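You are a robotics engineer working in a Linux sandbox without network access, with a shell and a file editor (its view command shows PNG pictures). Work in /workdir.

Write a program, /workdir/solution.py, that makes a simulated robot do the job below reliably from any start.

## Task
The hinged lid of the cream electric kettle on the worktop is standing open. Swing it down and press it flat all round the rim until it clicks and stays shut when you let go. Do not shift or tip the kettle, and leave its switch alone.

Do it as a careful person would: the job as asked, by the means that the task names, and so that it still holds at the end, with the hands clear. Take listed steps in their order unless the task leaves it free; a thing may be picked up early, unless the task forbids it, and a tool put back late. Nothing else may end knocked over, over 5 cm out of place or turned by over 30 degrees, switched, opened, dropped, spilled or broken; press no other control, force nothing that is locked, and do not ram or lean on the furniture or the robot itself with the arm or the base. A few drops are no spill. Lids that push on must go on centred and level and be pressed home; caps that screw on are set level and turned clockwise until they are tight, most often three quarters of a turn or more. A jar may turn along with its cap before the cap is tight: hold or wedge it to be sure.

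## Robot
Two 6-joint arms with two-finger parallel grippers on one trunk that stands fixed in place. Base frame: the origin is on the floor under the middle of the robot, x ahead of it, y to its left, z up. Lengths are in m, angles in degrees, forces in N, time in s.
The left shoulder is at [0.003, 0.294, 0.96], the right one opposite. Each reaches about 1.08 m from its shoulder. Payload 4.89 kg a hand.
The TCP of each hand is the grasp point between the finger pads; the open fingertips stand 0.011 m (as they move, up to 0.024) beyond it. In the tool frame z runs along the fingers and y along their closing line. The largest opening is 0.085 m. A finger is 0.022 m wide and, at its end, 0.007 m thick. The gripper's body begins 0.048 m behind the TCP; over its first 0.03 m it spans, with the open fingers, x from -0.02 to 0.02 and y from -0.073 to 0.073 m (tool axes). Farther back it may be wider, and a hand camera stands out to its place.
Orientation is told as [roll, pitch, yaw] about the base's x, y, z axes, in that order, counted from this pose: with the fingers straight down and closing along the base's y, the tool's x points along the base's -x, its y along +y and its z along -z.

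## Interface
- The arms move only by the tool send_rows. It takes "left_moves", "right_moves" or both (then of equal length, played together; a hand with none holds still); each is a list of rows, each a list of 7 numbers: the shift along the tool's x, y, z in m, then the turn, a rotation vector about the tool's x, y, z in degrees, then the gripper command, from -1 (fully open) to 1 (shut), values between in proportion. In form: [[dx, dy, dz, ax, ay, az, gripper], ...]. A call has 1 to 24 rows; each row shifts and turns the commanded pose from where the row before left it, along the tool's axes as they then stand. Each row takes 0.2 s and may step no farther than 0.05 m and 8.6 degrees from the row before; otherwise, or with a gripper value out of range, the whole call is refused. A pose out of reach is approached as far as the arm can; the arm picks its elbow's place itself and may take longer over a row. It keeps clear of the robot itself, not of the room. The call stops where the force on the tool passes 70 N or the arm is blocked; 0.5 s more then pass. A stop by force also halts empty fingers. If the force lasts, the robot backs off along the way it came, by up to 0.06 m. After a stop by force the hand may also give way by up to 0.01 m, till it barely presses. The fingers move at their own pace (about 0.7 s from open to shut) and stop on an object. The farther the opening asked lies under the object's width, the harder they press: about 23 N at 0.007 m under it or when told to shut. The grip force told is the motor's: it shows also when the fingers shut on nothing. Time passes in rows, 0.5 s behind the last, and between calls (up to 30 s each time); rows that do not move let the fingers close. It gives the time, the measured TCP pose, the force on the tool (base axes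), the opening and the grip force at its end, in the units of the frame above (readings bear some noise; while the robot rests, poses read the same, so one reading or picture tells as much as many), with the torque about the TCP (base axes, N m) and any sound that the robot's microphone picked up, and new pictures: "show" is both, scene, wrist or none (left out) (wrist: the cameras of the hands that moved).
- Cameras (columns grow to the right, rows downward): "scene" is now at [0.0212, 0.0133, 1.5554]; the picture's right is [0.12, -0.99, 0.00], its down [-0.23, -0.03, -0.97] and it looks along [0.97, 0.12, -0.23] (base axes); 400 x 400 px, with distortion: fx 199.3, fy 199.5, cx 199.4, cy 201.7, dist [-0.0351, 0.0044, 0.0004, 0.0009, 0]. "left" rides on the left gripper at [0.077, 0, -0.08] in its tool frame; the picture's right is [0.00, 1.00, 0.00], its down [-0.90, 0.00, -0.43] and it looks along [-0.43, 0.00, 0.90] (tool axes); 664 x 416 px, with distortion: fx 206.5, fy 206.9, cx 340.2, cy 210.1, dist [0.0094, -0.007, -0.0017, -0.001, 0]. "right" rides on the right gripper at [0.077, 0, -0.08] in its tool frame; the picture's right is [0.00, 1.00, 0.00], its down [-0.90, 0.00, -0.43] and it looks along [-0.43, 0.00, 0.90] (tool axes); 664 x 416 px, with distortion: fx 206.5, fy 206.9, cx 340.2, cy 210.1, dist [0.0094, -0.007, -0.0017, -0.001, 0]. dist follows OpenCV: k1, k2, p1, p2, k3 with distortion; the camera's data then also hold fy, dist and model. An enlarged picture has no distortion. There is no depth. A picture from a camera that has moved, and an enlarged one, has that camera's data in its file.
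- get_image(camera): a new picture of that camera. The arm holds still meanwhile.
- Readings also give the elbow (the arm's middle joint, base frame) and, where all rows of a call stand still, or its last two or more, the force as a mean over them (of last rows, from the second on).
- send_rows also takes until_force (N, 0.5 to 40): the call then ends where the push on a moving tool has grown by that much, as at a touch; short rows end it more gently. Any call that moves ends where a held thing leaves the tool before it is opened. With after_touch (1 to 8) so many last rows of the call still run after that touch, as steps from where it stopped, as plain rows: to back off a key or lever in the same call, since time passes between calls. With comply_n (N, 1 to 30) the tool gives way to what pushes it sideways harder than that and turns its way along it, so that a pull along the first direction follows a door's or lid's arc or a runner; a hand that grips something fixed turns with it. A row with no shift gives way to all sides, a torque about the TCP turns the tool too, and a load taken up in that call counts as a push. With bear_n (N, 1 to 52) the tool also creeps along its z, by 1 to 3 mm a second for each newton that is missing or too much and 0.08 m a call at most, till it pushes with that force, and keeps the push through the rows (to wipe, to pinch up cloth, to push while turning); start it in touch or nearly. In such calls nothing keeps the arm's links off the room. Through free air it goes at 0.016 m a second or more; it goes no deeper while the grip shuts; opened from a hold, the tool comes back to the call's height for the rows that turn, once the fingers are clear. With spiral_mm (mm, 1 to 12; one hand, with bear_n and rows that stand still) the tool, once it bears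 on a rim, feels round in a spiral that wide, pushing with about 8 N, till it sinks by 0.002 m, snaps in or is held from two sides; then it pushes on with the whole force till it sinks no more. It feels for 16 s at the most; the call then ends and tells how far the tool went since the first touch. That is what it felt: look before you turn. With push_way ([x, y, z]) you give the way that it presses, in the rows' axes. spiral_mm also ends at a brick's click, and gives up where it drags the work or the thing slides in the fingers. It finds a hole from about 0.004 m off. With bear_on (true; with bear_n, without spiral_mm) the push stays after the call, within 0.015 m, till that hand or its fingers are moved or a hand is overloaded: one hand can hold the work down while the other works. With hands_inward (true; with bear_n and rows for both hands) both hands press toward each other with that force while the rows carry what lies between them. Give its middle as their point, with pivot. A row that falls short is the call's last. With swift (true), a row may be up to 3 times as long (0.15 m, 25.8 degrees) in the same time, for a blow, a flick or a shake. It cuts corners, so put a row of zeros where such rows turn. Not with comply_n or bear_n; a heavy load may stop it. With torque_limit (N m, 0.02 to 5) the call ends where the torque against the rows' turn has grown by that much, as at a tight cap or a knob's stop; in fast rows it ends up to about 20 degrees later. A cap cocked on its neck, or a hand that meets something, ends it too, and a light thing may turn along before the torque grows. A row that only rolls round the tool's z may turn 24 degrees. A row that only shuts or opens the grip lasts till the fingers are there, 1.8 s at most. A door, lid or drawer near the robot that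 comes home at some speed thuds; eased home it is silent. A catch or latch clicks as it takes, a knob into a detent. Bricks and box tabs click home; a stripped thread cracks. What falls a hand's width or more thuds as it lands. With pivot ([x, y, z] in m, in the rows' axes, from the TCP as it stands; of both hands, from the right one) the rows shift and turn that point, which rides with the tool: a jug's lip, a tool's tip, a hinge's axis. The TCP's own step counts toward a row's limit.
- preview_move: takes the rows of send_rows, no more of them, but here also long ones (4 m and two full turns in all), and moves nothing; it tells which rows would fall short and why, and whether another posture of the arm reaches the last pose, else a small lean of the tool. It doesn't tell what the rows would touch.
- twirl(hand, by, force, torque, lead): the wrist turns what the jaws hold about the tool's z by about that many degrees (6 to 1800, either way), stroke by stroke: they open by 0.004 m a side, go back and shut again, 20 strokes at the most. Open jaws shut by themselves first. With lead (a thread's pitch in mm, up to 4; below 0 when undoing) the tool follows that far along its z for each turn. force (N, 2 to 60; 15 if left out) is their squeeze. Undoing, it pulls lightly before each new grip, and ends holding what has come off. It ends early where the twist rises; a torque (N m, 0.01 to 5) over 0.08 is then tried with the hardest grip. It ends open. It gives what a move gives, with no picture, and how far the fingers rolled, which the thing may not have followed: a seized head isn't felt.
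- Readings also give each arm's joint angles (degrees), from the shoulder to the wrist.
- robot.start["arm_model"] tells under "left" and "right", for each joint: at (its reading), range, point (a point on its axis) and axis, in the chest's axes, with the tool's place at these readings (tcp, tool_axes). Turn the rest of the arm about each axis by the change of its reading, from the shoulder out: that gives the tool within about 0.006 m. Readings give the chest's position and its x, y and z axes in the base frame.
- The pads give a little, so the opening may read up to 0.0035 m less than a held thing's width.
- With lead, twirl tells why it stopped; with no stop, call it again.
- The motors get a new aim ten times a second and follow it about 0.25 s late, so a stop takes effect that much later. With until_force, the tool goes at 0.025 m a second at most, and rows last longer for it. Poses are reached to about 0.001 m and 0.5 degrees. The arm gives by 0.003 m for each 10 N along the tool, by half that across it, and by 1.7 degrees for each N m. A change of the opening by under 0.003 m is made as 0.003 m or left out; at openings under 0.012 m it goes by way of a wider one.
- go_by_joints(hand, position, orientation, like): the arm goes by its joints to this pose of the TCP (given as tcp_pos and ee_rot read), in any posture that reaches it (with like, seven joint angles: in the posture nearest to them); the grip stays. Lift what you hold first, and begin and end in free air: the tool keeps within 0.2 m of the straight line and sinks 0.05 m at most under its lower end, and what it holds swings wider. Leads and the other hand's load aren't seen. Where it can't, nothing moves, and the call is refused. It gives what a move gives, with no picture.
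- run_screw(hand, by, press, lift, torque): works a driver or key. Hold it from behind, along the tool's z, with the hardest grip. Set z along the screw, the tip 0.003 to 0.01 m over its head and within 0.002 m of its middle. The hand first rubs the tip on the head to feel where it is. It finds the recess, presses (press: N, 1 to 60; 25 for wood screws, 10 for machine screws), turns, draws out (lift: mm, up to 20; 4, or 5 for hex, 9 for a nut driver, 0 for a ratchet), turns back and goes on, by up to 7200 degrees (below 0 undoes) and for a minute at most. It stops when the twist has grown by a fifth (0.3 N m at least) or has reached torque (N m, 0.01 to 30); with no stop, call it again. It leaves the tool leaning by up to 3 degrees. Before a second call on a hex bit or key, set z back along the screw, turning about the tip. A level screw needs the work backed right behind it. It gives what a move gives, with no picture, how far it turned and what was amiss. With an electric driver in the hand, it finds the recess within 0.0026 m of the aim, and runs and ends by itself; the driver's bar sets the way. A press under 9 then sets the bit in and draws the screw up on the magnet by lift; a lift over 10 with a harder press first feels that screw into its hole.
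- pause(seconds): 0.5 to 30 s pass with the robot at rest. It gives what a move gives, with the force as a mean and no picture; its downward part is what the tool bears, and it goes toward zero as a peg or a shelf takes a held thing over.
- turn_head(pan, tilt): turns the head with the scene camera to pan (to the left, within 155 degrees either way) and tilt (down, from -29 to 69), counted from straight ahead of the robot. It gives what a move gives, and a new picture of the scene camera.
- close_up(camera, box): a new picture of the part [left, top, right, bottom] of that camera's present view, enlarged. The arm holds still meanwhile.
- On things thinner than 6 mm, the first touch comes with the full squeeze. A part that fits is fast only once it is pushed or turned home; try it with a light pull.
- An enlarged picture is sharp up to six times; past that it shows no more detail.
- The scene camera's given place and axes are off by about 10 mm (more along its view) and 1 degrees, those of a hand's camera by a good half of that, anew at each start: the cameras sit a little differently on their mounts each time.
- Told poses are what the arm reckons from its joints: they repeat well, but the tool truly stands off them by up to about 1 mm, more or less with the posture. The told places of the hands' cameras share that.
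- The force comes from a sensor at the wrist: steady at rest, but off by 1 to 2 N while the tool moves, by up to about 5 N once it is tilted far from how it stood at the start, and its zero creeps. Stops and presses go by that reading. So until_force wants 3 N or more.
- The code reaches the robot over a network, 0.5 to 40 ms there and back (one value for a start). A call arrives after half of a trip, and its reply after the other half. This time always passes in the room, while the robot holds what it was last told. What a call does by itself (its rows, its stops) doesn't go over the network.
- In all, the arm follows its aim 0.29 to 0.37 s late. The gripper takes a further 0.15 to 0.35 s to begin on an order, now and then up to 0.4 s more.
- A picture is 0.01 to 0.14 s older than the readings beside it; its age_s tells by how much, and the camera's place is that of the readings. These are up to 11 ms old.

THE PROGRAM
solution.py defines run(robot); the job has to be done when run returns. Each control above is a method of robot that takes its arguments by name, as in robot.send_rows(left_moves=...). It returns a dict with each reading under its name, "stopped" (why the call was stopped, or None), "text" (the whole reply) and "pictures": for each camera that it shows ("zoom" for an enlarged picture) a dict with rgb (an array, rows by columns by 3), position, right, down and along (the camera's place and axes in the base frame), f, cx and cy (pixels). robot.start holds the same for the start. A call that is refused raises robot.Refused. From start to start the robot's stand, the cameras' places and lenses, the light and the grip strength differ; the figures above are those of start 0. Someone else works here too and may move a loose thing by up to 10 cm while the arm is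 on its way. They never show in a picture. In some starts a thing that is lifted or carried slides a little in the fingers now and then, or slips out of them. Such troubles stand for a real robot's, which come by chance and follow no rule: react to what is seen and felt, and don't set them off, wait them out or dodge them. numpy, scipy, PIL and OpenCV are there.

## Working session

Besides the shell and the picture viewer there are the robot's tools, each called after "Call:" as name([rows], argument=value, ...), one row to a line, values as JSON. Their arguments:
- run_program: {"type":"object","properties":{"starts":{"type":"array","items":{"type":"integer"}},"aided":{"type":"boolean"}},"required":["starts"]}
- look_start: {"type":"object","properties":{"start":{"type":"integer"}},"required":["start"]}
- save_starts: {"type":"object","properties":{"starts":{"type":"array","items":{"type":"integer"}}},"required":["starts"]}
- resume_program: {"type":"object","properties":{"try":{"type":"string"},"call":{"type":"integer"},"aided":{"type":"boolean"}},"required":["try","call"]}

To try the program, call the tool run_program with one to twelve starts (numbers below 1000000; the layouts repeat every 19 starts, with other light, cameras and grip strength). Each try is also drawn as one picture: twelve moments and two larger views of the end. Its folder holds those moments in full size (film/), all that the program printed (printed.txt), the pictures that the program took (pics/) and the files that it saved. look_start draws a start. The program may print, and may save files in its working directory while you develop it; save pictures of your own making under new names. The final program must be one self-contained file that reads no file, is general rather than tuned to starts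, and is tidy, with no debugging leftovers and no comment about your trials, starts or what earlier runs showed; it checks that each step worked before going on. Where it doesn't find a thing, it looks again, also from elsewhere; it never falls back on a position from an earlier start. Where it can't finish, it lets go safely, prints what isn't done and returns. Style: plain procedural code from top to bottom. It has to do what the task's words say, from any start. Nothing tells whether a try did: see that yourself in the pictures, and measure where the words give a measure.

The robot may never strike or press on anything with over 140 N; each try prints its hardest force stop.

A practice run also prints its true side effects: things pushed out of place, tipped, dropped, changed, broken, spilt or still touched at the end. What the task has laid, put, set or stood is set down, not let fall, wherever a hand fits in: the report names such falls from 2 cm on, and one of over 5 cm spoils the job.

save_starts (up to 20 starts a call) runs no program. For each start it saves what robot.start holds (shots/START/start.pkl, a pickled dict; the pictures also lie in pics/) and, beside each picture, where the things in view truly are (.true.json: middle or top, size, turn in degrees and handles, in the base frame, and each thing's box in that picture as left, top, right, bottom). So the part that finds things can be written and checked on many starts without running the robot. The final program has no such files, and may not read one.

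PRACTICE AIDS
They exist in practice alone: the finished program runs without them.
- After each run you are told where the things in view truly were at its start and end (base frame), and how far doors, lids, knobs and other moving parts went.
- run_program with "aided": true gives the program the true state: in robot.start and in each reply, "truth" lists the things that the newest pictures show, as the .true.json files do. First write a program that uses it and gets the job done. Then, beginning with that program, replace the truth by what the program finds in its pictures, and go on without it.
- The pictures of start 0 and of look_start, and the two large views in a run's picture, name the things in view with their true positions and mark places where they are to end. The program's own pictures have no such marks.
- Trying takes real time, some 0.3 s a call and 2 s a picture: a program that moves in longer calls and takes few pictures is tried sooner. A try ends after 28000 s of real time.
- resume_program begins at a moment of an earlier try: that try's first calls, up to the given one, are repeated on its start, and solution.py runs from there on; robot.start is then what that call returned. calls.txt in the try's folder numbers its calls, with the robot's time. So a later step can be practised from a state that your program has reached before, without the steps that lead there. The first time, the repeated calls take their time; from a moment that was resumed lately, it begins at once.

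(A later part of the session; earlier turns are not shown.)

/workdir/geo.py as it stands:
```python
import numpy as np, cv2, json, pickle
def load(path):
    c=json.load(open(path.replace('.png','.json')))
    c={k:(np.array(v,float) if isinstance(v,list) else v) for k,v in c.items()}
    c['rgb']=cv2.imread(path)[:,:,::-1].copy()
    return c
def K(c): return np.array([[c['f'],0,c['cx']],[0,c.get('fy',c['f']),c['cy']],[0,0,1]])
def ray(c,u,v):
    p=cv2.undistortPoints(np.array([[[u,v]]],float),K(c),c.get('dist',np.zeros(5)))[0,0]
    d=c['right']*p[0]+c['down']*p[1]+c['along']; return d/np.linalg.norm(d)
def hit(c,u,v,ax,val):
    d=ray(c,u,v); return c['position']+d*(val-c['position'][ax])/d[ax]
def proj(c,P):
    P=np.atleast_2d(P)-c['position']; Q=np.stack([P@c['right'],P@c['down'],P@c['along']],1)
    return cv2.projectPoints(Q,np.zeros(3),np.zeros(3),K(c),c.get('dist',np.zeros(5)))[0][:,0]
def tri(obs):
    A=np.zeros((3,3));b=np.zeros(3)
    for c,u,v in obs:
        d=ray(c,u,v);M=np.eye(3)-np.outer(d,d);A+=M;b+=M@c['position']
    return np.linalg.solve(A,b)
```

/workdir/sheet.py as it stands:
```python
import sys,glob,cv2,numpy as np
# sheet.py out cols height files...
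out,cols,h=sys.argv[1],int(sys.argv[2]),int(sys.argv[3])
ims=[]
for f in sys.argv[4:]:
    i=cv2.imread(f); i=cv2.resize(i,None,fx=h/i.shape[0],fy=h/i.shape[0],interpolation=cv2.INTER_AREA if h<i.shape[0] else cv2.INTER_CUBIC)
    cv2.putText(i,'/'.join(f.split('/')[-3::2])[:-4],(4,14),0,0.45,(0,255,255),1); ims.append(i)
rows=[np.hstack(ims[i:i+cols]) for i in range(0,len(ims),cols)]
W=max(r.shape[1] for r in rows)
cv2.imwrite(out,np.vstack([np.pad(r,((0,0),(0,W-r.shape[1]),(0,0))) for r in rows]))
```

```bash
cd /workdir; python -c "
from geo import *
c=load('start0/pics/000_right.png'); print('side wall',hit(c,234,70,2,0),hit(c,258,220,2,0))"
cat > solution.py <<'EOF'
"""Shut the kettle's lid: carry it down between the fingers, then press it home round the rim."""
import cv2
import numpy as np
from scipy.ndimage import map_coordinates
from scipy.optimize import least_squares
from scipy.spatial.transform import Rotation

UP = np.array([0.0, 0.0, 1.0])

# The kettle's shape in metres. Its "centre" is the middle of the rim, "spout" is the
# bearing of the spout and "tilt" is the angle of the lid, both in degrees.
BODY_TOP = (0.0605, -0.003)  # radius and height of the cream body's upper edge
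BODY_FOOT = (0.0795, -0.1795)  # the same for its lower edge
HINGE_OUT, HINGE_UP = 0.062, 0.003
LID_RADIUS, LID_CUT, LID_EDGE, LID_DOME = 0.059, 0.044, 0.003, 0.008
KNOB_OUT, KNOB_RADIUS, KNOB_CAP = 0.0745, 0.0108, (0.0175, 0.025)

# The hand.
SIDE = {"left": 1, "right": -1}
FULL_OPENING = 0.085
TIP = 0.024  # from the TCP to the tips of the nearly shut fingers
CAMERA = np.array([0.077, 0.0, -0.08])
PITCH = -50  # slant at which the hand stays under the wall cupboards

# The job.
SEARCH_BOX = (0.5, -0.7, 0.95), (1.2, 0.7, 1.35)
CARRY_AT = (0.083, 0.036)  # fingertips on the lid: from the hinge, and off its middle line
PRESS_AT = [(0.026, 0.035), (-0.028, 0.031), (-0.028, -0.031), (0.026, -0.035)]  # spoutward, nearward
PRESS_FORCES = (12, 20, 28)
SHUT_TILT, AJAR_TILT = 3, 14


# ---------------------------------------------------------------- geometry

def level(bearing):
    """The level unit vector(s) at a bearing in degrees."""
    a = np.radians(bearing)
    return np.stack([np.cos(a), np.sin(a), np.zeros_like(a)], -1)


def tool_axes(roll, pitch, yaw):
    turn = Rotation.from_euler("xyz", [roll, pitch, yaw], degrees=True)
    return turn.as_matrix() @ np.diag([-1.0, 1.0, -1.0])


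def lid_frame(centre, spout, tilt):
    """The hinge's middle and, as rows, the axes along the lid, along the hinge and out of the lid."""
    ahead = level(spout)
    c, s = np.cos(np.radians(tilt)), np.sin(np.radians(tilt))
    hinge = centre - HINGE_OUT * ahead + HINGE_UP * UP
    return hinge, np.array([c * ahead + s * UP, level(spout + 90), c * UP - s * ahead])


def ring(out, radius, height):
    return [out, 0, height] + radius * level(np.arange(0.0, 360.0, 15.0))


def camera_axes(cam):
    return np.array([cam["right"], cam["down"], cam["along"]])


def project(cam, points):
    q = (points - cam["position"]) @ camera_axes(cam).T
    x, y = (np.clip(q[..., i] / np.maximum(q[..., 2], 0.02), -2.5, 2.5) for i in (0, 1))
    k1, k2, p1, p2, k3 = cam.get("dist", np.zeros(5))
    rr = x * x + y * y
    gain = 1 + rr * (k1 + rr * (k2 + rr * k3))
    u = x * gain + 2 * p1 * x * y + p2 * (rr + 2 * x * x)
    v = y * gain + 2 * p2 * x * y + p1 * (rr + 2 * y * y)
    return np.stack([cam["f"] * u + cam["cx"], cam.get("fy", cam["f"]) * v + cam["cy"]], -1)


# ---------------------------------------------------------------- seeing the body

def brightness(cam, pixels):
    """The blue channel at these pixels (NaN outside the picture); cream stands out best in it."""
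    image = cv2.GaussianBlur(cam["rgb"][..., 2].astype(np.float32), (0, 0), 0.7)
    return map_coordinates(image, [pixels[..., 1], pixels[..., 0]], order=1, cval=np.nan)


def body_outline(cam, centres, n):
    """n points each on the body's two sides, top and foot as the camera sees them, with outward normals."""
    (r_top, z_top), (r_foot, z_foot) = BODY_TOP, BODY_FOOT
    eye = cam["position"] - centres
    taper = (r_foot - r_top) / (z_top - z_foot)
    facing = np.degrees(np.arctan2(eye[..., 1], eye[..., 0]))
    cosine = (r_top - taper * eye[..., 2]) / np.hypot(eye[..., 0], eye[..., 1])
    grazing = np.degrees(np.arccos(np.clip(cosine, -1, 1)))
    side, arc = np.linspace(0.25, 0.95, n), np.linspace(-0.7, 0.7, n)
    zero, one = np.zeros(n), np.ones(n)
    spokes = level(facing[..., None] + grazing[..., None] * np.r_[-one, one, arc, arc])
    down = np.r_[side, side, zero, one][:, None]
    points = spokes * (r_top + down * (r_foot - r_top)) + UP * (z_top + down * (z_foot - z_top))
    outward = spokes * np.r_[one, one, zero, zero][:, None] + UP * np.r_[zero, zero, one, -one][:, None]
    return centres[..., None, :] + points, outward


def body_scores(cam, centres):
    """How well a body at each centre is bright within and dark without along all four edges."""
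    points, outward = body_outline(cam, centres, 6)
    inside, outside = (brightness(cam, project(cam, points + s * outward)) for s in (-0.009, 0.009))
    contrast = np.clip(2 * np.nan_to_num((inside - outside) / (inside + 20)), -1, 1)
    edges = contrast.reshape(len(centres), 4, -1).mean(-1)
    return (edges.mean(-1) + edges.min(-1)) / 2


def spot_body(cam, low, high):
    """The rough centre of the kettle within a box of space, or None."""
    grid = np.meshgrid(*(np.arange(a, b, 0.012) for a, b in zip(low, high)))
    centres = np.stack(grid, -1).reshape(-1, 3)
    parts = np.array_split(centres, 1 + len(centres) // 20000)
    scores = np.concatenate([body_scores(cam, part) for part in parts])
    return centres[scores.argmax()] if scores.max() > 0.65 else None


def body_edges(cam, centre, reach, n):
    """Edge pixels within reach of the outline, their normals in metres a pixel, and their strength."""
    points, outward = body_outline(cam, centre, n)
    at = project(cam, points)
    across = np.gradient(at.reshape(4, n, 2), axis=1).reshape(-1, 2)[:, ::-1] * [1, -1]
    across /= np.linalg.norm(across, axis=1, keepdims=True) + 1e-9
    scale = np.sum(across * (project(cam, points + 0.001 * outward) - at), 1, keepdims=True) / 0.001 + 1e-9
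    offsets = np.arange(-reach, reach, 0.00025)
    stride = (across * scale)[:, None]
    line = at[:, None] + offsets[:, None] * stride
    drop = brightness(cam, line - 0.001 * stride) - brightness(cam, line + 0.001 * stride)
    in_view = np.isfinite(drop).all(1)
    drop = np.nan_to_num(drop)
    best = (drop * np.exp(-(offsets / reach) ** 2)).argmax(1)
    # The steel rim may be as bright as the body, so along the top the first edge counts.
    peaks = drop[:, :-1] > np.maximum(drop[:, 1:], 0.2 * drop.max(1, keepdims=True))
    best[2 * n:3 * n] = peaks[2 * n:3 * n].argmax(1)
    each = np.arange(len(at))
    return line[each, best], across / scale, np.where(in_view, drop[each, best], np.nan)


def fit_body(cam, centre, n=24):
    """The centre at which the outline lies on the picture's edges, or None if too few agree."""
    for reach in (0.02, 0.012, 0.008, 0.005):
        pixels, normals, strength = body_edges(cam, centre, reach, n)
        sharp = strength > 10

        def misfit_mm(c):
            return 1000 * sharp * np.sum((project(cam, body_outline(cam, c, n)[0]) - pixels) * normals, 1)

        fit = least_squares(misfit_mm, centre, loss="cauchy", f_scale=120 * reach, x_scale=0.01)
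        centre = fit.x
    agreeing = np.sum(sharp & (np.abs(fit.fun) < 2))
    return centre if agreeing > max(n, 0.55 * np.isfinite(strength).sum()) else None


def merge_sightings(sightings):
    """Solve for the centre and for the camera's offset on its mount, which turns with the hand."""
    rows = [np.hstack([np.eye(3), camera_axes(cam).T]) for cam, _ in sightings]
    matrix = np.vstack(rows + [np.hstack([np.zeros((3, 3)), 0.2 * np.eye(3)])])
    wanted = np.concatenate([centre for _, centre in sightings] + [np.zeros(3)])
    answer = np.linalg.lstsq(matrix, wanted, rcond=None)[0]
    return answer[:3], answer[3:]


# ---------------------------------------------------------------- seeing the lid

def silhouette(cam, points, n):
    """n evenly spaced pixels round the points' convex hull, with outward normals."""
    hull = cv2.convexHull(project(cam, points).astype(np.float32))[:, 0]
    sides = np.roll(hull, -1, 0) - hull
    lengths = np.linalg.norm(sides, axis=1) + 1e-6
    begins = np.cumsum(lengths) - lengths
    spots = (np.arange(n) + 0.5) / n * lengths.sum()
    side = np.searchsorted(begins, spots) - 1
    along = sides[side] / lengths[side, None]
    return hull[side] + along * (spots - begins[side])[:, None], along[:, ::-1] * [1, -1]


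def lid_scores(cam, centre, guesses, n=40):
    """How well the dark lid and its knob show at each (spout, tilt)."""
    disc = np.vstack([ring(HINGE_OUT, LID_RADIUS, -LID_EDGE), ring(HINGE_OUT, LID_RADIUS, LID_EDGE),
                      ring(HINGE_OUT, 0.4 * LID_RADIUS, LID_DOME)])
    disc[:, 0] = np.minimum(disc[:, 0], HINGE_OUT + LID_CUT)
    knob = np.vstack([ring(KNOB_OUT, KNOB_RADIUS, height) for height in KNOB_CAP])
    at, outward = np.empty((2, len(guesses), 2, n, 2))
    for i, (spout, tilt) in enumerate(guesses):
        hinge, axes = lid_frame(centre, spout, tilt)
        for j, shape in enumerate((disc, knob)):
            at[i, j], outward[i, j] = silhouette(cam, hinge + shape @ axes, n)
    gap = 0.002 * cam["f"] / ((centre - cam["position"]) @ cam["along"])
    inside, outside = (brightness(cam, at + s * outward) for s in (-gap, gap))
    contrast = np.clip(np.nan_to_num((outside - inside) / (outside + 20)) / 0.3, -1, 1)
    return contrast.mean(-1) @ [1.0, 0.7]


def fit_lid(sightings, spouts, tilts):
    """The (spout, tilt) that suits the pictures best, or None."""
    guesses = [(spout, tilt) for spout in spouts for tilt in tilts]
    scores = np.mean([lid_scores(cam, centre, guesses) for cam, centre in sightings], 0)
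    return guesses[scores.argmax()] if scores.max() > 0.5 else None


# ---------------------------------------------------------------- moving

def tool_pose(state, hand):
    reply = state["reply"]
    return np.array(reply[hand + "_tcp_pos"], float), tool_axes(*reply[hand + "_ee_rot"])


def move(robot, state, hand, way, opening=0.0, step=0.04, **options):
    """Take the hand through the poses of the way. Returns "arrived", "touched" or "short"."""
    here, axes = tool_pose(state, hand)
    grip = 1 - 2 * opening / FULL_OPENING
    rows = []
    for there, goal in way:
        turn = Rotation.from_matrix(axes.T @ goal).as_rotvec(degrees=True)
        n = int(max(np.linalg.norm(there - here) / step, np.linalg.norm(turn) / 7)) + 1
        for _ in range(n):
            rows.append(np.r_[axes.T @ (there - here) / n, turn / n, grip].tolist())
            axes = axes @ Rotation.from_rotvec(turn / n, degrees=True).as_matrix()
        here = there
    for first in range(0, len(rows), 24):
        reply = state["reply"] = robot.send_rows(**{hand + "_moves": rows[first:first + 24]}, **options)
        state["clicked"] |= "click" in reply["text"]
        if reply["stopped"]:
            return "touched" if "force" in reply["stopped"] else "short"
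    return "arrived" if np.linalg.norm(tool_pose(state, hand)[0] - here) < 0.006 else "short"


def shift(robot, state, hand, by, opening=0.0, step=0.02, **options):
    here, axes = tool_pose(state, hand)
    return move(robot, state, hand, [(here + by, axes)], opening, step, **options)


def park(robot, state, hand):
    """Put the hand out to its side, clear of the worktop and of the head's view."""
    pose = np.array([0.44, 0.3 * SIDE[hand], 1.33]), tool_axes(0, -25, 0)
    return move(robot, state, hand, [pose], FULL_OPENING)


# ---------------------------------------------------------------- looking

def sight(robot, camera, low, high):
    """An enlarged picture of the kettle and its centre in that picture, or None."""
    wide = robot.get_image(camera=camera)["pictures"][camera]
    centre = spot_body(wide, low, high)
    if centre is None:
        return None
    bounds = project(wide, centre + np.vstack([ring(0, 0.11, -0.2), ring(0, 0.11, 0.14)]))
    size = wide["rgb"].shape[1::-1]
    box = np.r_[np.clip(bounds.min(0), 0, size), np.clip(bounds.max(0), 0, size)]
    cam = robot.close_up(camera=camera, box=[int(edge) for edge in box])["pictures"]["zoom"]
    centre = fit_body(cam, centre)
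    return None if centre is None else (cam, centre)


def search(robot, spout=None):
    """Find the kettle with the head, turned this way and that, or with a parked hand's camera."""
    views = [("scene", 0), ("left", None), ("right", None), ("scene", 30), ("scene", -30)]
    for camera, pan in views:
        if pan is not None:
            robot.turn_head(pan=pan, tilt=25)
        sighting = sight(robot, camera, *SEARCH_BOX)
        if sighting is None:
            continue
        lid = fit_lid([sighting], range(0, 360, 4), range(40, 106, 2))
        if lid is not None or spout is not None:
            return {"centre": sighting[1], "spout": lid[0] if lid else spout}
    return None


def survey(robot, state, hand, kettle):
    """Measure the kettle and its lid from two sides with the hand's camera; None if that fails."""
    centre, sightings = kettle["centre"], []
    margin = np.array([0.14, 0.14, 0.05])
    for heading in (-30 * SIDE[hand], 15 * SIDE[hand]):
        axes = tool_axes(0, PITCH, heading)
        eye = centre - 0.34 * level(heading) + 0.17 * UP
        move(robot, state, hand, [(eye - axes @ CAMERA, axes)])
        sighting = sight(robot, hand, centre - margin, centre + margin)
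        if sighting is None:
            return None
        sightings.append(sighting)
        centre = sighting[1]
    if np.linalg.norm(sightings[0][1] - sightings[1][1]) > 0.018:
        return None
    centre, mount = merge_sightings(sightings)
    lid = fit_lid(sightings, kettle["spout"] + np.arange(-14, 15, 2), range(0, 106, 2))
    if lid is None:
        return None
    spout = lid[0] if lid[1] > AJAR_TILT else kettle["spout"]
    return {"centre": centre, "spout": spout, "tilt": lid[1], "mount": mount}


def still_there(robot, hand, kettle):
    """Whether the hand's camera, from close by, shows the body where it was measured."""
    cam = robot.get_image(camera=hand)["pictures"][hand]
    expected = kettle["centre"] + kettle["mount"] @ camera_axes(cam)
    centre = fit_body(cam, expected)
    return centre is not None and np.linalg.norm(centre - expected) < 0.015


# ---------------------------------------------------------------- the two steps

def nearward(kettle):
    """1 if the hinge's axis, as lid_frame gives it, points toward the robot, else -1."""
    return -np.sign(level(kettle["spout"] + 90) @ kettle["centre"])


def carry_pose(kettle, tilt, back=0.0):
    """The pose with one finger over and one under the lid's near edge, drawn back by so much."""
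    hinge, (along_lid, along_hinge, _) = lid_frame(kettle["centre"], kettle["spout"], tilt)
    x, z = -along_lid, -nearward(kettle) * along_hinge
    position = hinge + CARRY_AT[0] * along_lid - (CARRY_AT[1] + TIP + back) * z
    return position, np.column_stack([x, np.cross(z, x), z])


def swing_down(robot, state, hand, kettle):
    """Lower the lid loosely between the fingers till the lower one meets the rim, then slip out."""
    wide, narrow = 0.06, 0.02
    # Starting a little ahead of the lid keeps the lower finger from forcing it against its stop.
    first = kettle["tilt"] - 7
    if move(robot, state, hand, [carry_pose(kettle, first, 0.16)], wide) != "arrived":
        return False
    going = (move(robot, state, hand, [carry_pose(kettle, first, 0.07)], wide, 0.01, until_force=5) == "arrived"
             and still_there(robot, hand, kettle)
             and move(robot, state, hand, [carry_pose(kettle, first)], wide, 0.004, until_force=5) == "arrived")
    opening = narrow if going else wide
    if going:
        shift(robot, state, hand, 0 * UP, narrow)
        arc = [carry_pose(kettle, tilt) for tilt in np.linspace(first, min(first, 28), 16)]
        going = move(robot, state, hand, arc, narrow, until_force=8) == "arrived"
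    if going:
        arc = [carry_pose(kettle, tilt) for tilt in np.linspace(min(first, 27), 7, 20)]
        move(robot, state, hand, arc, narrow, until_force=4)
        shift(robot, state, hand, 0.002 * UP, narrow)
    backward = -tool_pose(state, hand)[1][:, 2]
    shift(robot, state, hand, 0.04 * backward, opening, 0.004)
    shift(robot, state, hand, 0.08 * backward, opening)
    return going


def press_round(robot, state, hand, kettle, force):
    """Press straight down at spots round the rim, clear of the knob; True if all lie level."""
    spoutward = level(kettle["spout"])
    near = nearward(kettle) * level(kettle["spout"] + 90)
    heading = -near - 0.36 * spoutward
    axes = tool_axes(0, PITCH, np.degrees(np.arctan2(heading[1], heading[0])))
    lowest_edge = TIP * axes[:, 2] + 0.011 * axes[:, 0]
    hover = 0.04
    heights = []
    for a, b in PRESS_AT:
        spot = kettle["centre"] + a * spoutward + b * near + (HINGE_UP + LID_EDGE) * UP - lowest_edge
        if move(robot, state, hand, [(spot + hover * UP, axes)], step=0.01, until_force=6) != "arrived":
            break
        if not heights and not still_there(robot, hand, kettle):
            break
        way = [(spot + 0.02 * UP, axes)]
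        way += [(spot + height * UP, axes) for height in np.arange(0.018, -0.019, -0.002)]
        if move(robot, state, hand, way, step=0.006, until_force=force) == "touched":
            heights.append(tool_pose(state, hand)[0][2] - spot[2])
        shift(robot, state, hand, (spot[2] + hover - tool_pose(state, hand)[0][2]) * UP, step=0.01)
    shift(robot, state, hand, -0.1 * heading + 0.03 * UP)
    return len(heights) == len(PRESS_AT) and np.ptp(heights) < 0.004


# ---------------------------------------------------------------- the job

def shut_lid(robot, state):
    """Work till a fresh look shows the pressed lid shut. Returns what isn't done, or None."""
    for hand in SIDE:
        park(robot, state, hand)
    kettle = search(robot)
    if kettle is None:
        return "no kettle with an open lid was found"
    hand = state["hand"] = "left" if level(kettle["spout"])[1] > 0 else "right"

    undone, presses, flat = "the lid is still open", 0, False
    for _ in range(10):
        seen = survey(robot, state, hand, kettle)
        if seen is None:
            park(robot, state, hand)
            kettle = search(robot, kettle["spout"])
            if kettle is None:
                return "the kettle was lost from sight; " + undone
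            continue
        kettle = seen
        if kettle["tilt"] > AJAR_TILT:
            undone, flat, state["clicked"] = "the lid is still open", False, False
            swing_down(robot, state, hand, kettle)
            continue
        if kettle["tilt"] > SHUT_TILT or not flat:
            undone = "the lid is down, but not pressed flat all round"
        elif not state["clicked"]:
            undone = "the lid lies flat, but no click was heard"
        else:
            return None
        if presses == len(PRESS_FORCES):
            break
        flat = press_round(robot, state, hand, kettle, PRESS_FORCES[presses])
        presses += 1
    return undone


def run(robot):
    state = {"reply": robot.start, "clicked": False, "hand": None}
    undone = shut_lid(robot, state)
    if state["hand"]:
        park(robot, state, state["hand"])
    print("Not done: " + undone if undone else "The lid is shut, has clicked and stays down.")
EOF
cp solution.py main.py
cat > debug_tail.py <<'EOF'


import pickle as _pk
_LOG=[]; _DATA=[]
def _wrap(name, fmt):
    f=globals()[name]
    def g(*a,**k):
        r=f(*a,**k); line=fmt(a,k,r)
        if line: _LOG.append(name[:6]+' '+line)
        return r
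    globals()[name]=g
def _mv(a,k,r):
    rep=a[1]['reply']; h=a[2]
    t=[(x['name'][7:10],x.get('now',x.get('tilt')),x['centre']) for x in rep.get('truth') or [] if x['name'] in('kettle','kettle lid')]
    return f"{r} t={rep['time_s']} {rep[h+'_tcp_pos']} F{rep[h+'_wrist_force']} w{rep[h+'_gripper_width']} J{[round(j) for j in rep[h+'_joint angles']]} {rep.get('heard','')} {(rep['stopped'] or '')[:90] if r=='short' else (rep['stopped'] or '')[:18]} {t or ''}"
_wrap('move',_mv)
_wrap('survey',lambda a,k,r: str(r and {x:np.round(y,4).tolist() for x,y in r.items()}))
_wrap('search',lambda a,k,r: str(r and {x:np.round(y,4).tolist() for x,y in r.items()}))
_wrap('still_there',lambda a,k,r: str(r))
_wrap('fit_body',lambda a,k,r: _DATA.append(('body',a[0],a[1],r,len(_LOG))) or str(None if r is None else r.round(4)))
_wrap('swing_down',lambda a,k,r: str(r))
_wrap('press_round',lambda a,k,r: str(r))
_run=run
def run(robot):
    try: _run(robot)
    finally:
        open('log.txt','w').write('\n'.join(_LOG)+'\n'); _pk.dump(_DATA,open('data.pkl','wb'))
EOF
cat > show_tail.py <<'EOF'
_move0=move
def move(robot,state,hand,way,*a,**k):
    if tool_pose(state,hand)[0][0]>0.7: k['show']='both'
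    return _move0(robot,state,hand,way,*a,**k)
EOF
cat main.py debug_tail.py show_tail.py > solution.py
```

```text
side wall [ 6.58766126e-02 -7.64923939e-01  2.22044605e-16] [ 1.02117423 -0.79667933  0.        ]
```

Call:
run_program(starts=[0], aided=true)

```text
start 0: the program ran to its end; ended at 97 s after 48 calls; force stops 0; side effects: none; picture: runs/009_start0/film.png
truly, at the start (base frame, m): kettle lid middle [0.921, 0.004, 1.186], turned to 82.0 degrees (shut 0.0, open 82.0)
truly, at the end (base frame, m): kettle lid middle [0.92, 0.054, 1.129], turned to -0.0 degrees (shut 0.0, open 82.0)
truly, parts that move: kettle lid turns from 0 (shut) to 82 (open) degrees: 82 at the start, -0 to 82 on the way, -0 at the end; kettle switch turns from 0 (shut) to 14 (open) degrees: 0 at the start, 0 to 0 on the way, 0 at the end
The lid is shut, has clicked and stays down.
```

```bash
cd /workdir; cat runs/009_start0/log.txt | cut -c1-250; ls runs/009_start0/pics | grep png | tr '\n' ' '
```

```text
move arrived t=1.6 [0.4398, 0.2995, 1.3303] F[0.5, -0.4, 1.6] w0.0853 J[-3, -24, 0, 90, 91, 89, -3]   [('lid', 82.0, [0.921, 0.004, 1.186])]
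move arrived t=3.3 [0.4399, -0.3003, 1.3305] F[1.1, 0.4, 0.6] w0.0853 J[-3, -24, 0, 90, 91, 89, -3]   [('lid', 82.0, [0.921, 0.004, 1.186])]
fit_bo [0.9175 0.0541 1.1362]
search {'centre': [0.9175, 0.0541, 1.1362], 'spout': 84}
move arrived t=8.3 [0.7187, 0.168, 1.3155] F[0.6, -1.1, 3.2] w0.0 J[3, 6, 0, 82, 134, 69, -18]   [('lid', 82.0, [0.921, 0.004, 1.186]), ('', 0, [0.92, 0.026, 1.028])]
fit_bo [0.919  0.0651 1.1308]
move arrived t=10.6 [0.6986, 0.0059, 1.3079] F[1.8, -0.6, 2.1] w0.0 J[33, 24, 0, 58, 121, 125, 36]   [('lid', 82.0, [0.921, 0.004, 1.186]), ('', 0, [0.92, 0.026, 1.028])]
fit_bo [0.9117 0.0631 1.1307]
survey {'centre': [0.9174, 0.0564, 1.1308], 'spout': 88, 'tilt': 82, 'mount': [0.008, -0.0008, -0.0032]}
move arrived t=13.0 [0.6961, 0.0243, 1.2144] F[3.7, -1.7, 3.4] w0.0603 J[30, 29, 0, 94, 214, 118, 15]   [('lid', 82.0, [0.921, 0.004, 1.186]), ('', 0, [0.92, 0.026, 1.028])]
move arrived t=17.2 [0.7861, 0.0201, 1.2133] F[3.2, -1.7, 3.7] w0.0603 J[26, 38, 0, 80, 208, 114, 15]   [('lid', 82.0, [0.921, 0.004, 1.186]), ('', 0, [0.92, 0.026, 1.028])]
fit_bo [0.9118 0.0665 1.1233]
still_ True
move arrived t=21.5 [0.856, 0.0179, 1.213] F[3.3, -1.3, 3.7] w0.0603 J[24, 45, 0, 66, 202, 112, 15]   [('lid', 82.0, [0.921, 0.004, 1.186]), ('', 0, [0.92, 0.026, 1.028])]
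move arrived t=23.0 [0.856, 0.0179, 1.213] F[3.1, -1.4, 3.8] w0.0203 J[24, 45, 0, 66, 202, 112, 15]   [('lid', 80.3, [0.921, 0.006, 1.186]), ('', 0, [0.92, 0.026, 1.028])]
move arrived t=26.8 [0.8578, 0.0691, 1.1736] F[2.8, -1.4, 3.8] w0.0209 J[20, 44, 0, 75, 209, 108, 62]   [('lid', 30.3, [0.921, 0.046, 1.158]), ('', 0, [0.92, 0.026, 1.028])]
move touched t=31.5 [0.8577, 0.0794, 1.1484] F[3.7, -1.6, 4.3] w0.0203 J[19, 46, 0, 77, 212, 107, 81]  stopped in row 20  [('lid', 12.3, [0.921, 0.053, 1.141]), ('', 0, [0.92, 0.026, 1.028])]
move arrived t=32.4 [0.8578, 0.0783, 1.1496] F[3.2, -2.0, 3.3] w0.0209 J[19, 46, 0, 77, 212, 107, 82]   [('lid', 13.3, [0.921, 0.053, 1.142]), ('', 0, [0.92, 0.026, 1.028])]
move arrived t=35.2 [0.8187, 0.0803, 1.1497] F[3.6, -1.5, 2.6] w0.0203 J[20, 42, 0, 84, 216, 108, 82] click  [('lid', -0.0, [0.921, 0.054, 1.129]), ('', 0, [0.92, 0.026, 1.028])]
move arrived t=36.8 [0.7384, 0.0827, 1.15] F[3.2, -1.4, 3.9] w0.0203 J[23, 34, 0, 98, 222, 111, 82]   [('lid', -0.0, [0.921, 0.054, 1.129]), ('', 0, [0.92, 0.026, 1.028])]
swing_ True
move arrived t=40.5 [0.7196, 0.1707, 1.3086] F[1.4, -1.1, 2.7] w0.0 J[2, 6, 0, 82, 134, 69, -19]   [('lid', -0.0, [0.921, 0.054, 1.129]), ('', 0, [0.92, 0.026, 1.028])]
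fit_bo [0.9189 0.0657 1.1314]
move arrived t=42.6 [0.6983, 0.0059, 1.3091] F[1.4, -0.8, 2.6] w0.0 J[33, 24, 0, 58, 120, 125, 36]   [('lid', -0.0, [0.921, 0.054, 1.129]), ('', 0, [0.92, 0.026, 1.028])]
fit_bo [0.9116 0.0625 1.1305]
survey {'centre': [0.9186, 0.0564, 1.1309], 'spout': 88, 'tilt': 0, 'mount': [0.0078, -0.0011, -0.0045]}
move arrived t=52.6 [0.874, 0.088, 1.2016] F[1.1, -1.1, 2.9] w0.0 J[11, 32, 0, 64, 145, 82, -7]   [('lid', -0.0, [0.921, 0.054, 1.129]), ('', 0, [0.92, 0.026, 1.028])]
fit_bo [0.9151 0.068  1.1327]
still_ True
move touched t=57.7 [0.8752, 0.0883, 1.1561] F[1.7, -1.5, 5.2] w0.0 J[11, 33, 0, 69, 152, 82, -7]  stopped in row 22  [('lid', -0.0, [0.921, 0.054, 1.129]), ('', 0, [0.92, 0.026, 1.028])]
move arrived t=59.4 [0.8754, 0.0875, 1.2] F[1.4, -1.3, 3.2] w0.0 J[11, 32, 0, 64, 146, 82, -7]   [('lid', -0.0, [0.921, 0.054, 1.129]), ('', 0, [0.92, 0.026, 1.028])]
move arrived t=62.2 [0.8759, 0.0339, 1.2004] F[1.2, -0.8, 3.6] w0.0 J[16, 36, 0, 57, 143, 86, -4]   [('lid', -0.0, [0.921, 0.054, 1.129]), ('', 0, [0.92, 0.026, 1.028])]
move touched t=67.4 [0.8767, 0.0335, 1.1558] F[0.7, -1.5, 4.8] w0.0 J[15, 37, 0, 63, 150, 84, -4]  stopped in row 23  [('lid', -0.0, [0.921, 0.054, 1.129]), ('', 0, [0.92, 0.026, 1.028])]
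move arrived t=69.0 [0.877, 0.0336, 1.1994] F[1.5, -1.1, 2.6] w0.0 J[15, 36, 0, 58, 144, 84, -4]   [('lid', -0.0, [0.921, 0.054, 1.129]), ('', 0, [0.92, 0.026, 1.028])]
move arrived t=72.2 [0.9382, 0.0314, 1.2001] F[1.3, -1.1, 3.0] w0.0 J[14, 46, 0, 40, 136, 85, -5]   [('lid', -0.0, [0.921, 0.054, 1.129]), ('', 0, [0.92, 0.026, 1.028])]
move touched t=77.3 [0.9379, 0.0316, 1.1567] F[1.3, -1.2, 5.0] w0.0 J[14, 46, 0, 47, 143, 84, -4]  stopped in row 23  [('lid', -0.0, [0.921, 0.054, 1.129]), ('', 0, [0.92, 0.026, 1.028])]
move arrived t=79.0 [0.9387, 0.0312, 1.1999] F[0.8, -1.2, 2.3] w0.0 J[14, 47, 0, 39, 136, 84, -5]   [('lid', -0.0, [0.921, 0.054, 1.129]), ('', 0, [0.92, 0.026, 1.028])]
move arrived t=81.8 [0.9444, 0.0849, 1.2007] F[1.3, -1.0, 2.6] w0.0 J[10, 43, 0, 45, 138, 81, -7]   [('lid', -0.0, [0.921, 0.054, 1.129]), ('', 0, [0.92, 0.026, 1.028])]
move touched t=86.7 [0.9439, 0.0855, 1.1567] F[2.2, -1.8, 4.7] w0.0 J[10, 43, 0, 52, 145, 81, -7]  stopped in row 22  [('lid', -0.0, [0.92, 0.054, 1.129]), ('', 0, [0.92, 0.026, 1.028])]
move arrived t=88.3 [0.9442, 0.0853, 1.1999] F[1.3, -0.9, 3.1] w0.0 J[10, 43, 0, 46, 138, 81, -7]   [('lid', -0.0, [0.92, 0.054, 1.129]), ('', 0, [0.92, 0.026, 1.028])]
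move arrived t=90.2 [0.8465, 0.1253, 1.23] F[1.1, -1.1, 3.2] w0.0 J[8, 26, 0, 69, 145, 80, -8]   [('lid', -0.0, [0.92, 0.054, 1.129]), ('', 0, [0.92, 0.026, 1.028])]
press_ True
move arrived t=91.6 [0.7203, 0.1713, 1.3089] F[1.5, -1.3, 3.0] w0.0 J[2, 6, 0, 82, 135, 69, -18]   [('lid', -0.0, [0.92, 0.054, 1.129]), ('', 0, [0.92, 0.026, 1.028])]
fit_bo [0.918  0.0657 1.1317]
move arrived t=93.8 [0.6964, 0.0063, 1.3099] F[1.5, -0.3, 2.8] w0.0 J[33, 24, 0, 58, 120, 125, 36]   [('lid', -0.0, [0.92, 0.054, 1.129]), ('', 0, [0.92, 0.026, 1.028])]
fit_bo [0.9118 0.0623 1.1308]
survey {'centre': [0.9185, 0.0575, 1.1313], 'spout': 88, 'tilt': 0, 'mount': [0.0065, -0.0013, -0.0046]}
move arrived t=96.8 [0.4398, 0.3007, 1.3274] F[0.9, -0.6, 1.4] w0.0853 J[-3, -25, 0, 91, 91, 88, -3]   [('lid', -0.0, [0.92, 0.054, 1.129])]
000_left.png 000_right.png 000_scene.png 003_scene.png 004_scene.png 005_zoom.png 007_left.png 008_zoom.png 009_left.png 009_scene.png 010_left.png 011_zoom.png 015_left.png 016_left.png 016_scene.png 017_left.png 017_scene.png 018_left.png 018_scene.png 019_left.png 019_scene.png 020_left.png 020_scene.png 021_left.png 021_scene.png 022_left.png 022_scene.png 023_left.png 023_scene.png 024_left.png 025_zoom.png 026_left.png 026_scene.png 027_left.png 028_zoom.png 031_left.png 032_left.png 032_scene.png 033_left.png 033_scene.png 034_left.png 034_scene.png 035_left.png 035_scene.png 036_left.png 036_scene.png 037_left.png 037_scene.png 038_left.png 038_scene.png 039_left.png 039_scene.png 040_left.png 040_scene.png 041_left.png 041_scene.png 042_left.png 042_scene.png 043_left.png 043_scene.png 044_left.png 044_scene.png 045_left.png 046_zoom.png 047_left.png 047_scene.png 048_left.png 049_zoom.png 
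```

View /workdir/runs/009_start0/film.png

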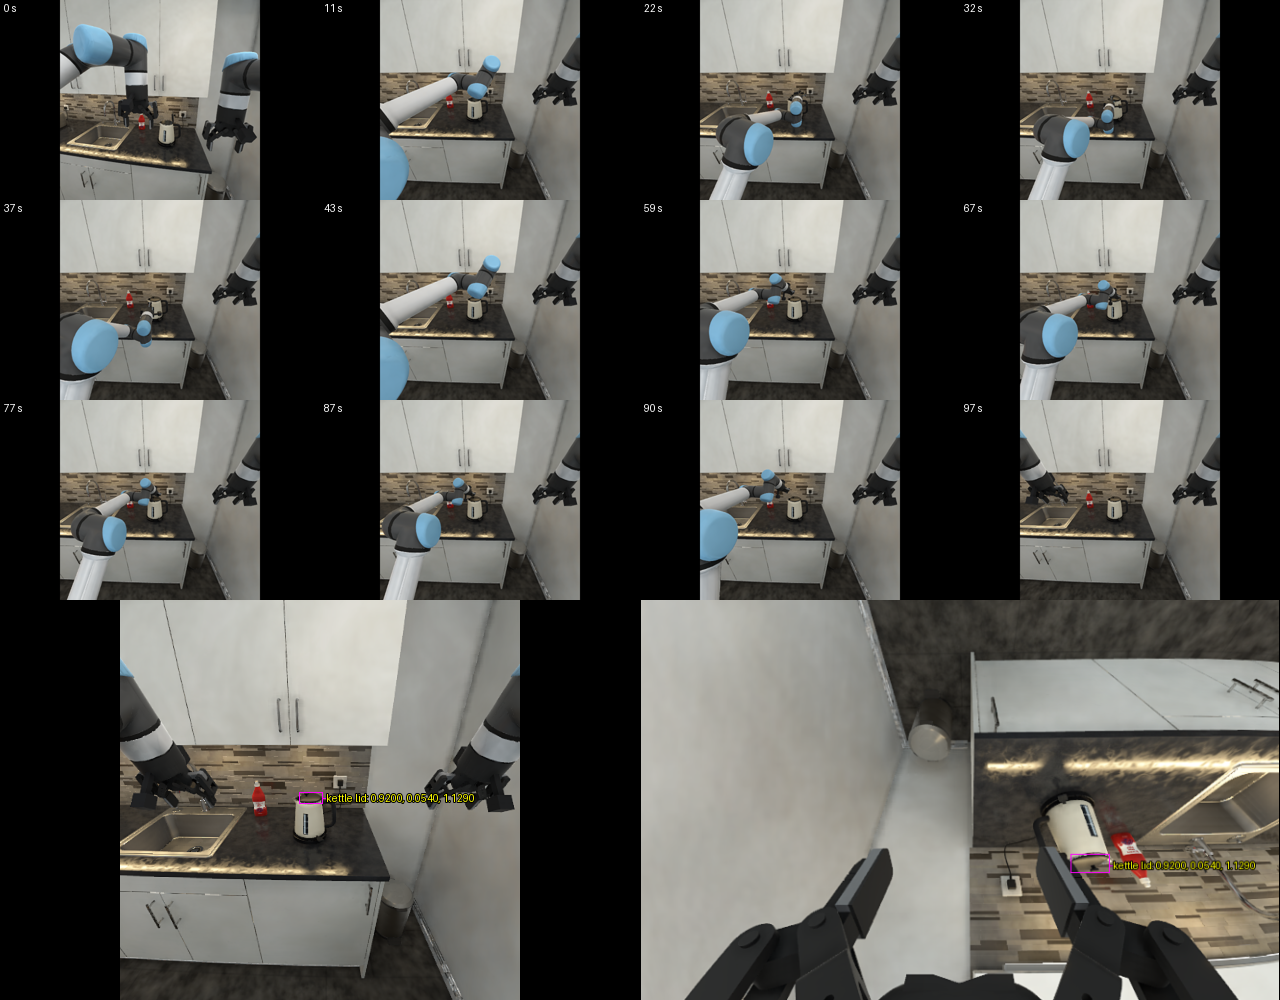

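```bash
cd /workdir; P=runs/009_start0/pics; python sheet.py tmp/a.png 3 360 $(for i in 015 016 017 018 019 022 031 032 035 038 041 042; do echo $P/${i}_left.png; done)
```

```text
(no output)
```

View /workdir/tmp/a.png

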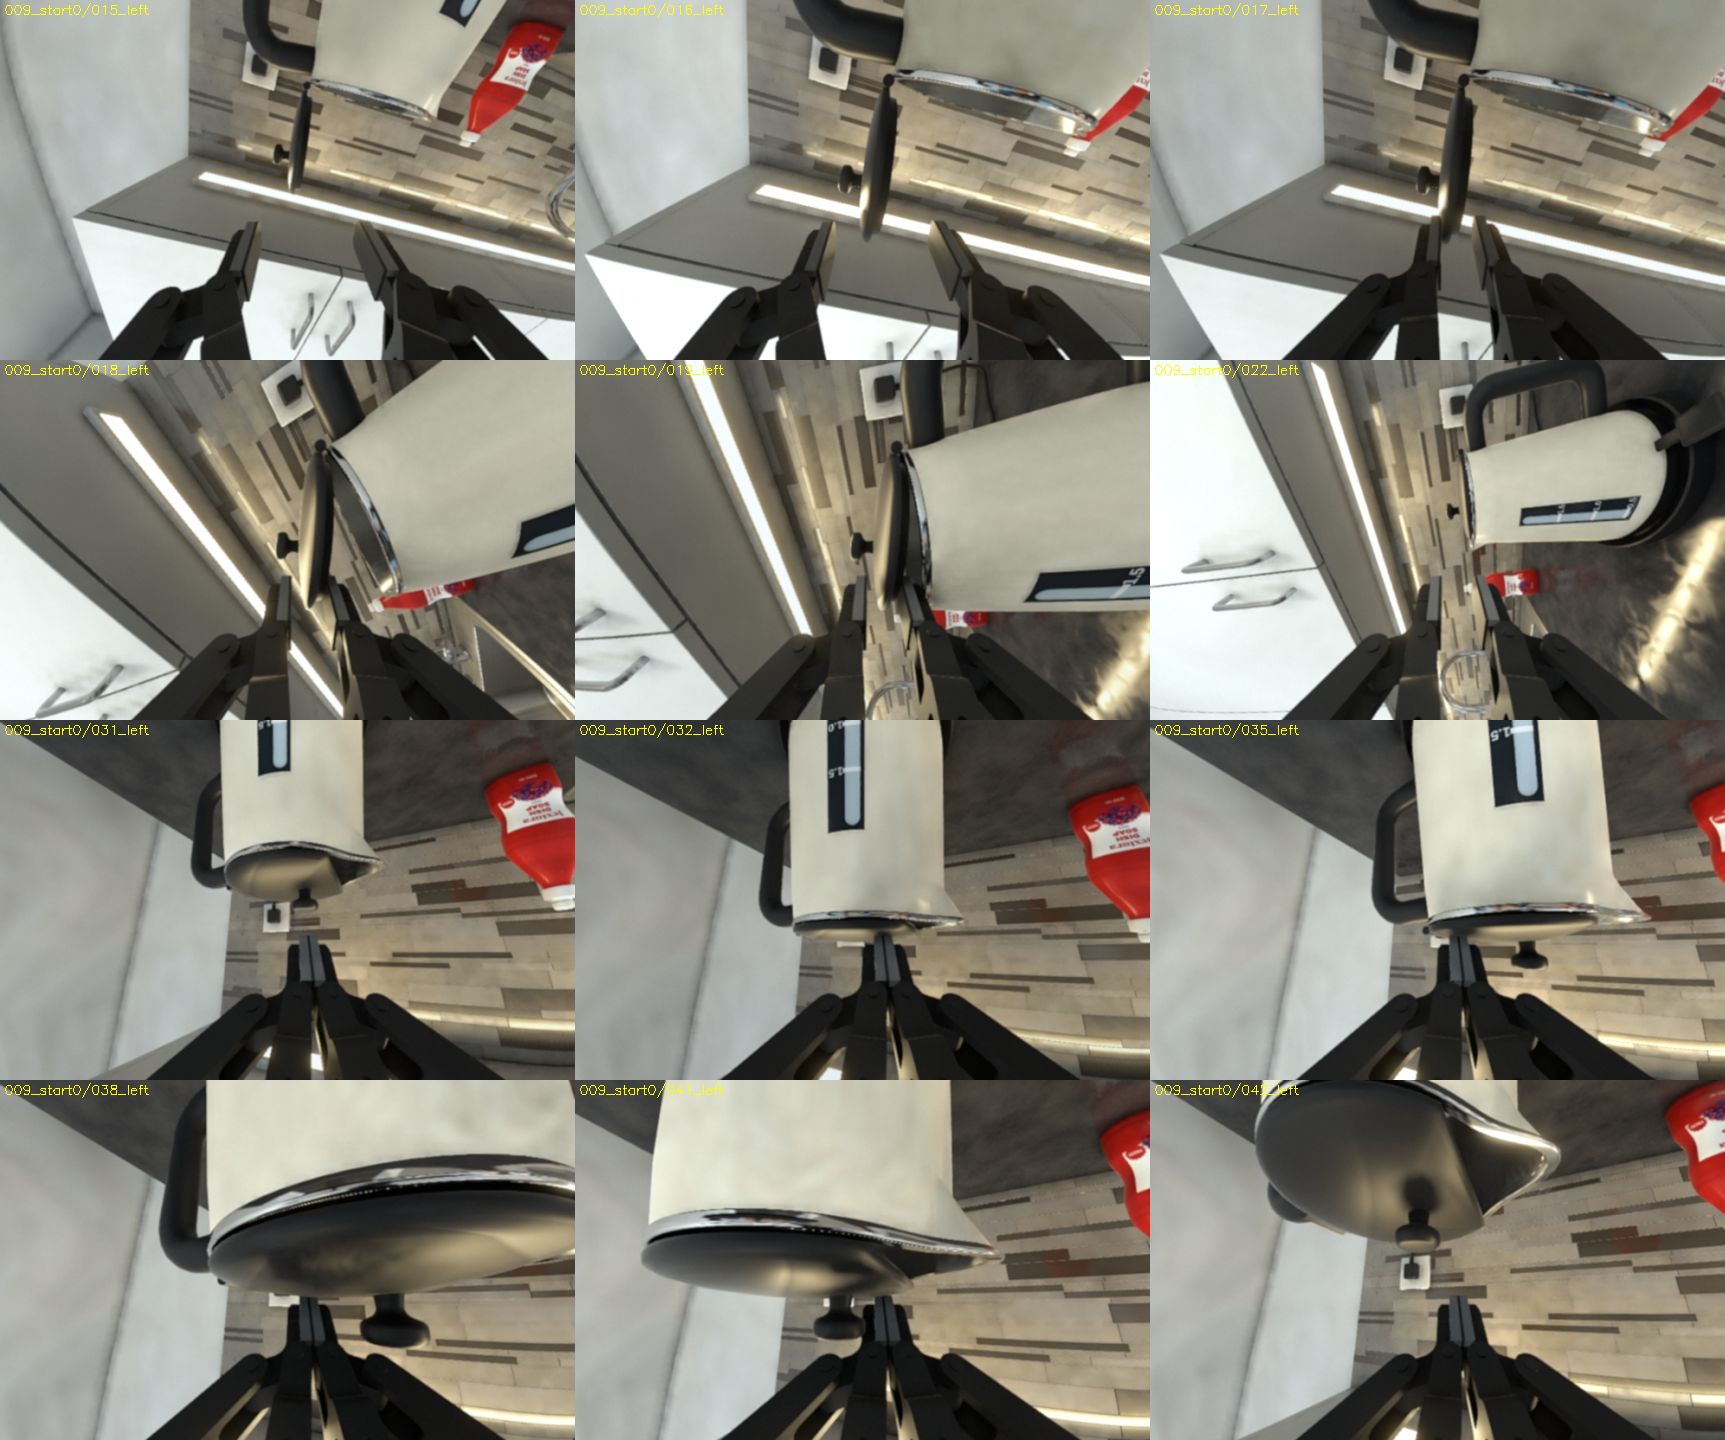

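```bash
cd /workdir; python - <<'EOF'
s=open('main.py').read()
def rep(a,b):
    global s
    assert s.count(a)==1,(s.count(a),a)
    s=s.replace(a,b)
rep('''def still_there(robot, hand, kettle):
    """Whether the hand's camera, from close by, shows the body where it was measured."""
    cam = robot.get_image(camera=hand)["pictures"][hand]
    expected = kettle["centre"] + kettle["mount"] @ camera_axes(cam)
    centre = fit_body(cam, expected)
    return centre is not None and np.linalg.norm(centre - expected) < 0.015
''','''def still_there(robot, state, hand, kettle):
    """Whether the hand's camera, from close by, shows the body where it was measured."""
    doubted, state["doubted"] = state["doubted"], None
    if doubted is not None and np.linalg.norm(doubted - kettle["centre"]) < 0.008:
        return True  # a new survey has confirmed the place that the last close look doubted
    cam = robot.get_image(camera=hand)["pictures"][hand]
    expected = kettle["centre"] + kettle["mount"] @ camera_axes(cam)
    centre = fit_body(cam, expected)
    if centre is None or np.linalg.norm(centre - expected) > 0.015:
        state["doubted"] = kettle["centre"]
    return state["doubted"] is None
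''')
s=s.replace("still_there(robot, hand, kettle)","still_there(robot, state, hand, kettle)")
rep('"clicked": False, "hand": None}','"hand": None, "clicked": False, "doubted": None}')
rep('np.linspace(min(first, 27), 7, 20)','np.linspace(min(first, 27), 2, 24)')
rep('shift(robot, state, hand, 0.002 * UP, narrow)','shift(robot, state, hand, 0.003 * UP, narrow)')
rep('''        way = [(spot + 0.02 * UP, axes)]
        way += [(spot + height * UP, axes) for height in np.arange(0.018, -0.019, -0.002)]
        if move(robot, state, hand, way, step=0.006, until_force=force) == "touched":
''','''        move(robot, state, hand, [(spot + 0.014 * UP, axes)], step=0.006, until_force=6)
        if shift(robot, state, hand, -0.047 * UP, step=0.002, until_force=force) == "touched":
''')
rep('> 0.018:','> 0.025:')
open('main.py','w').write(s)
EOF
cat main.py debug_tail.py > solution.py
cat >> debug_tail.py <<'EOF'
_ls=lid_scores
def lid_scores(cam,centre,guesses,n=40):
    r=_ls(cam,centre,guesses,n); G=np.array(guesses); lo=G[:,1]<=3; hi=G[:,1]>14; mid=~lo&~hi
    _LOG.append('lidsc best %s %.2f | shut %.2f mid %.2f open %.2f'%(G[r.argmax()],r.max(),*[r[m].max() if m.any() else -1 for m in (lo,mid,hi)]))
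    return r
EOF
cat main.py debug_tail.py > solution.py
```

```text
(no output)
```

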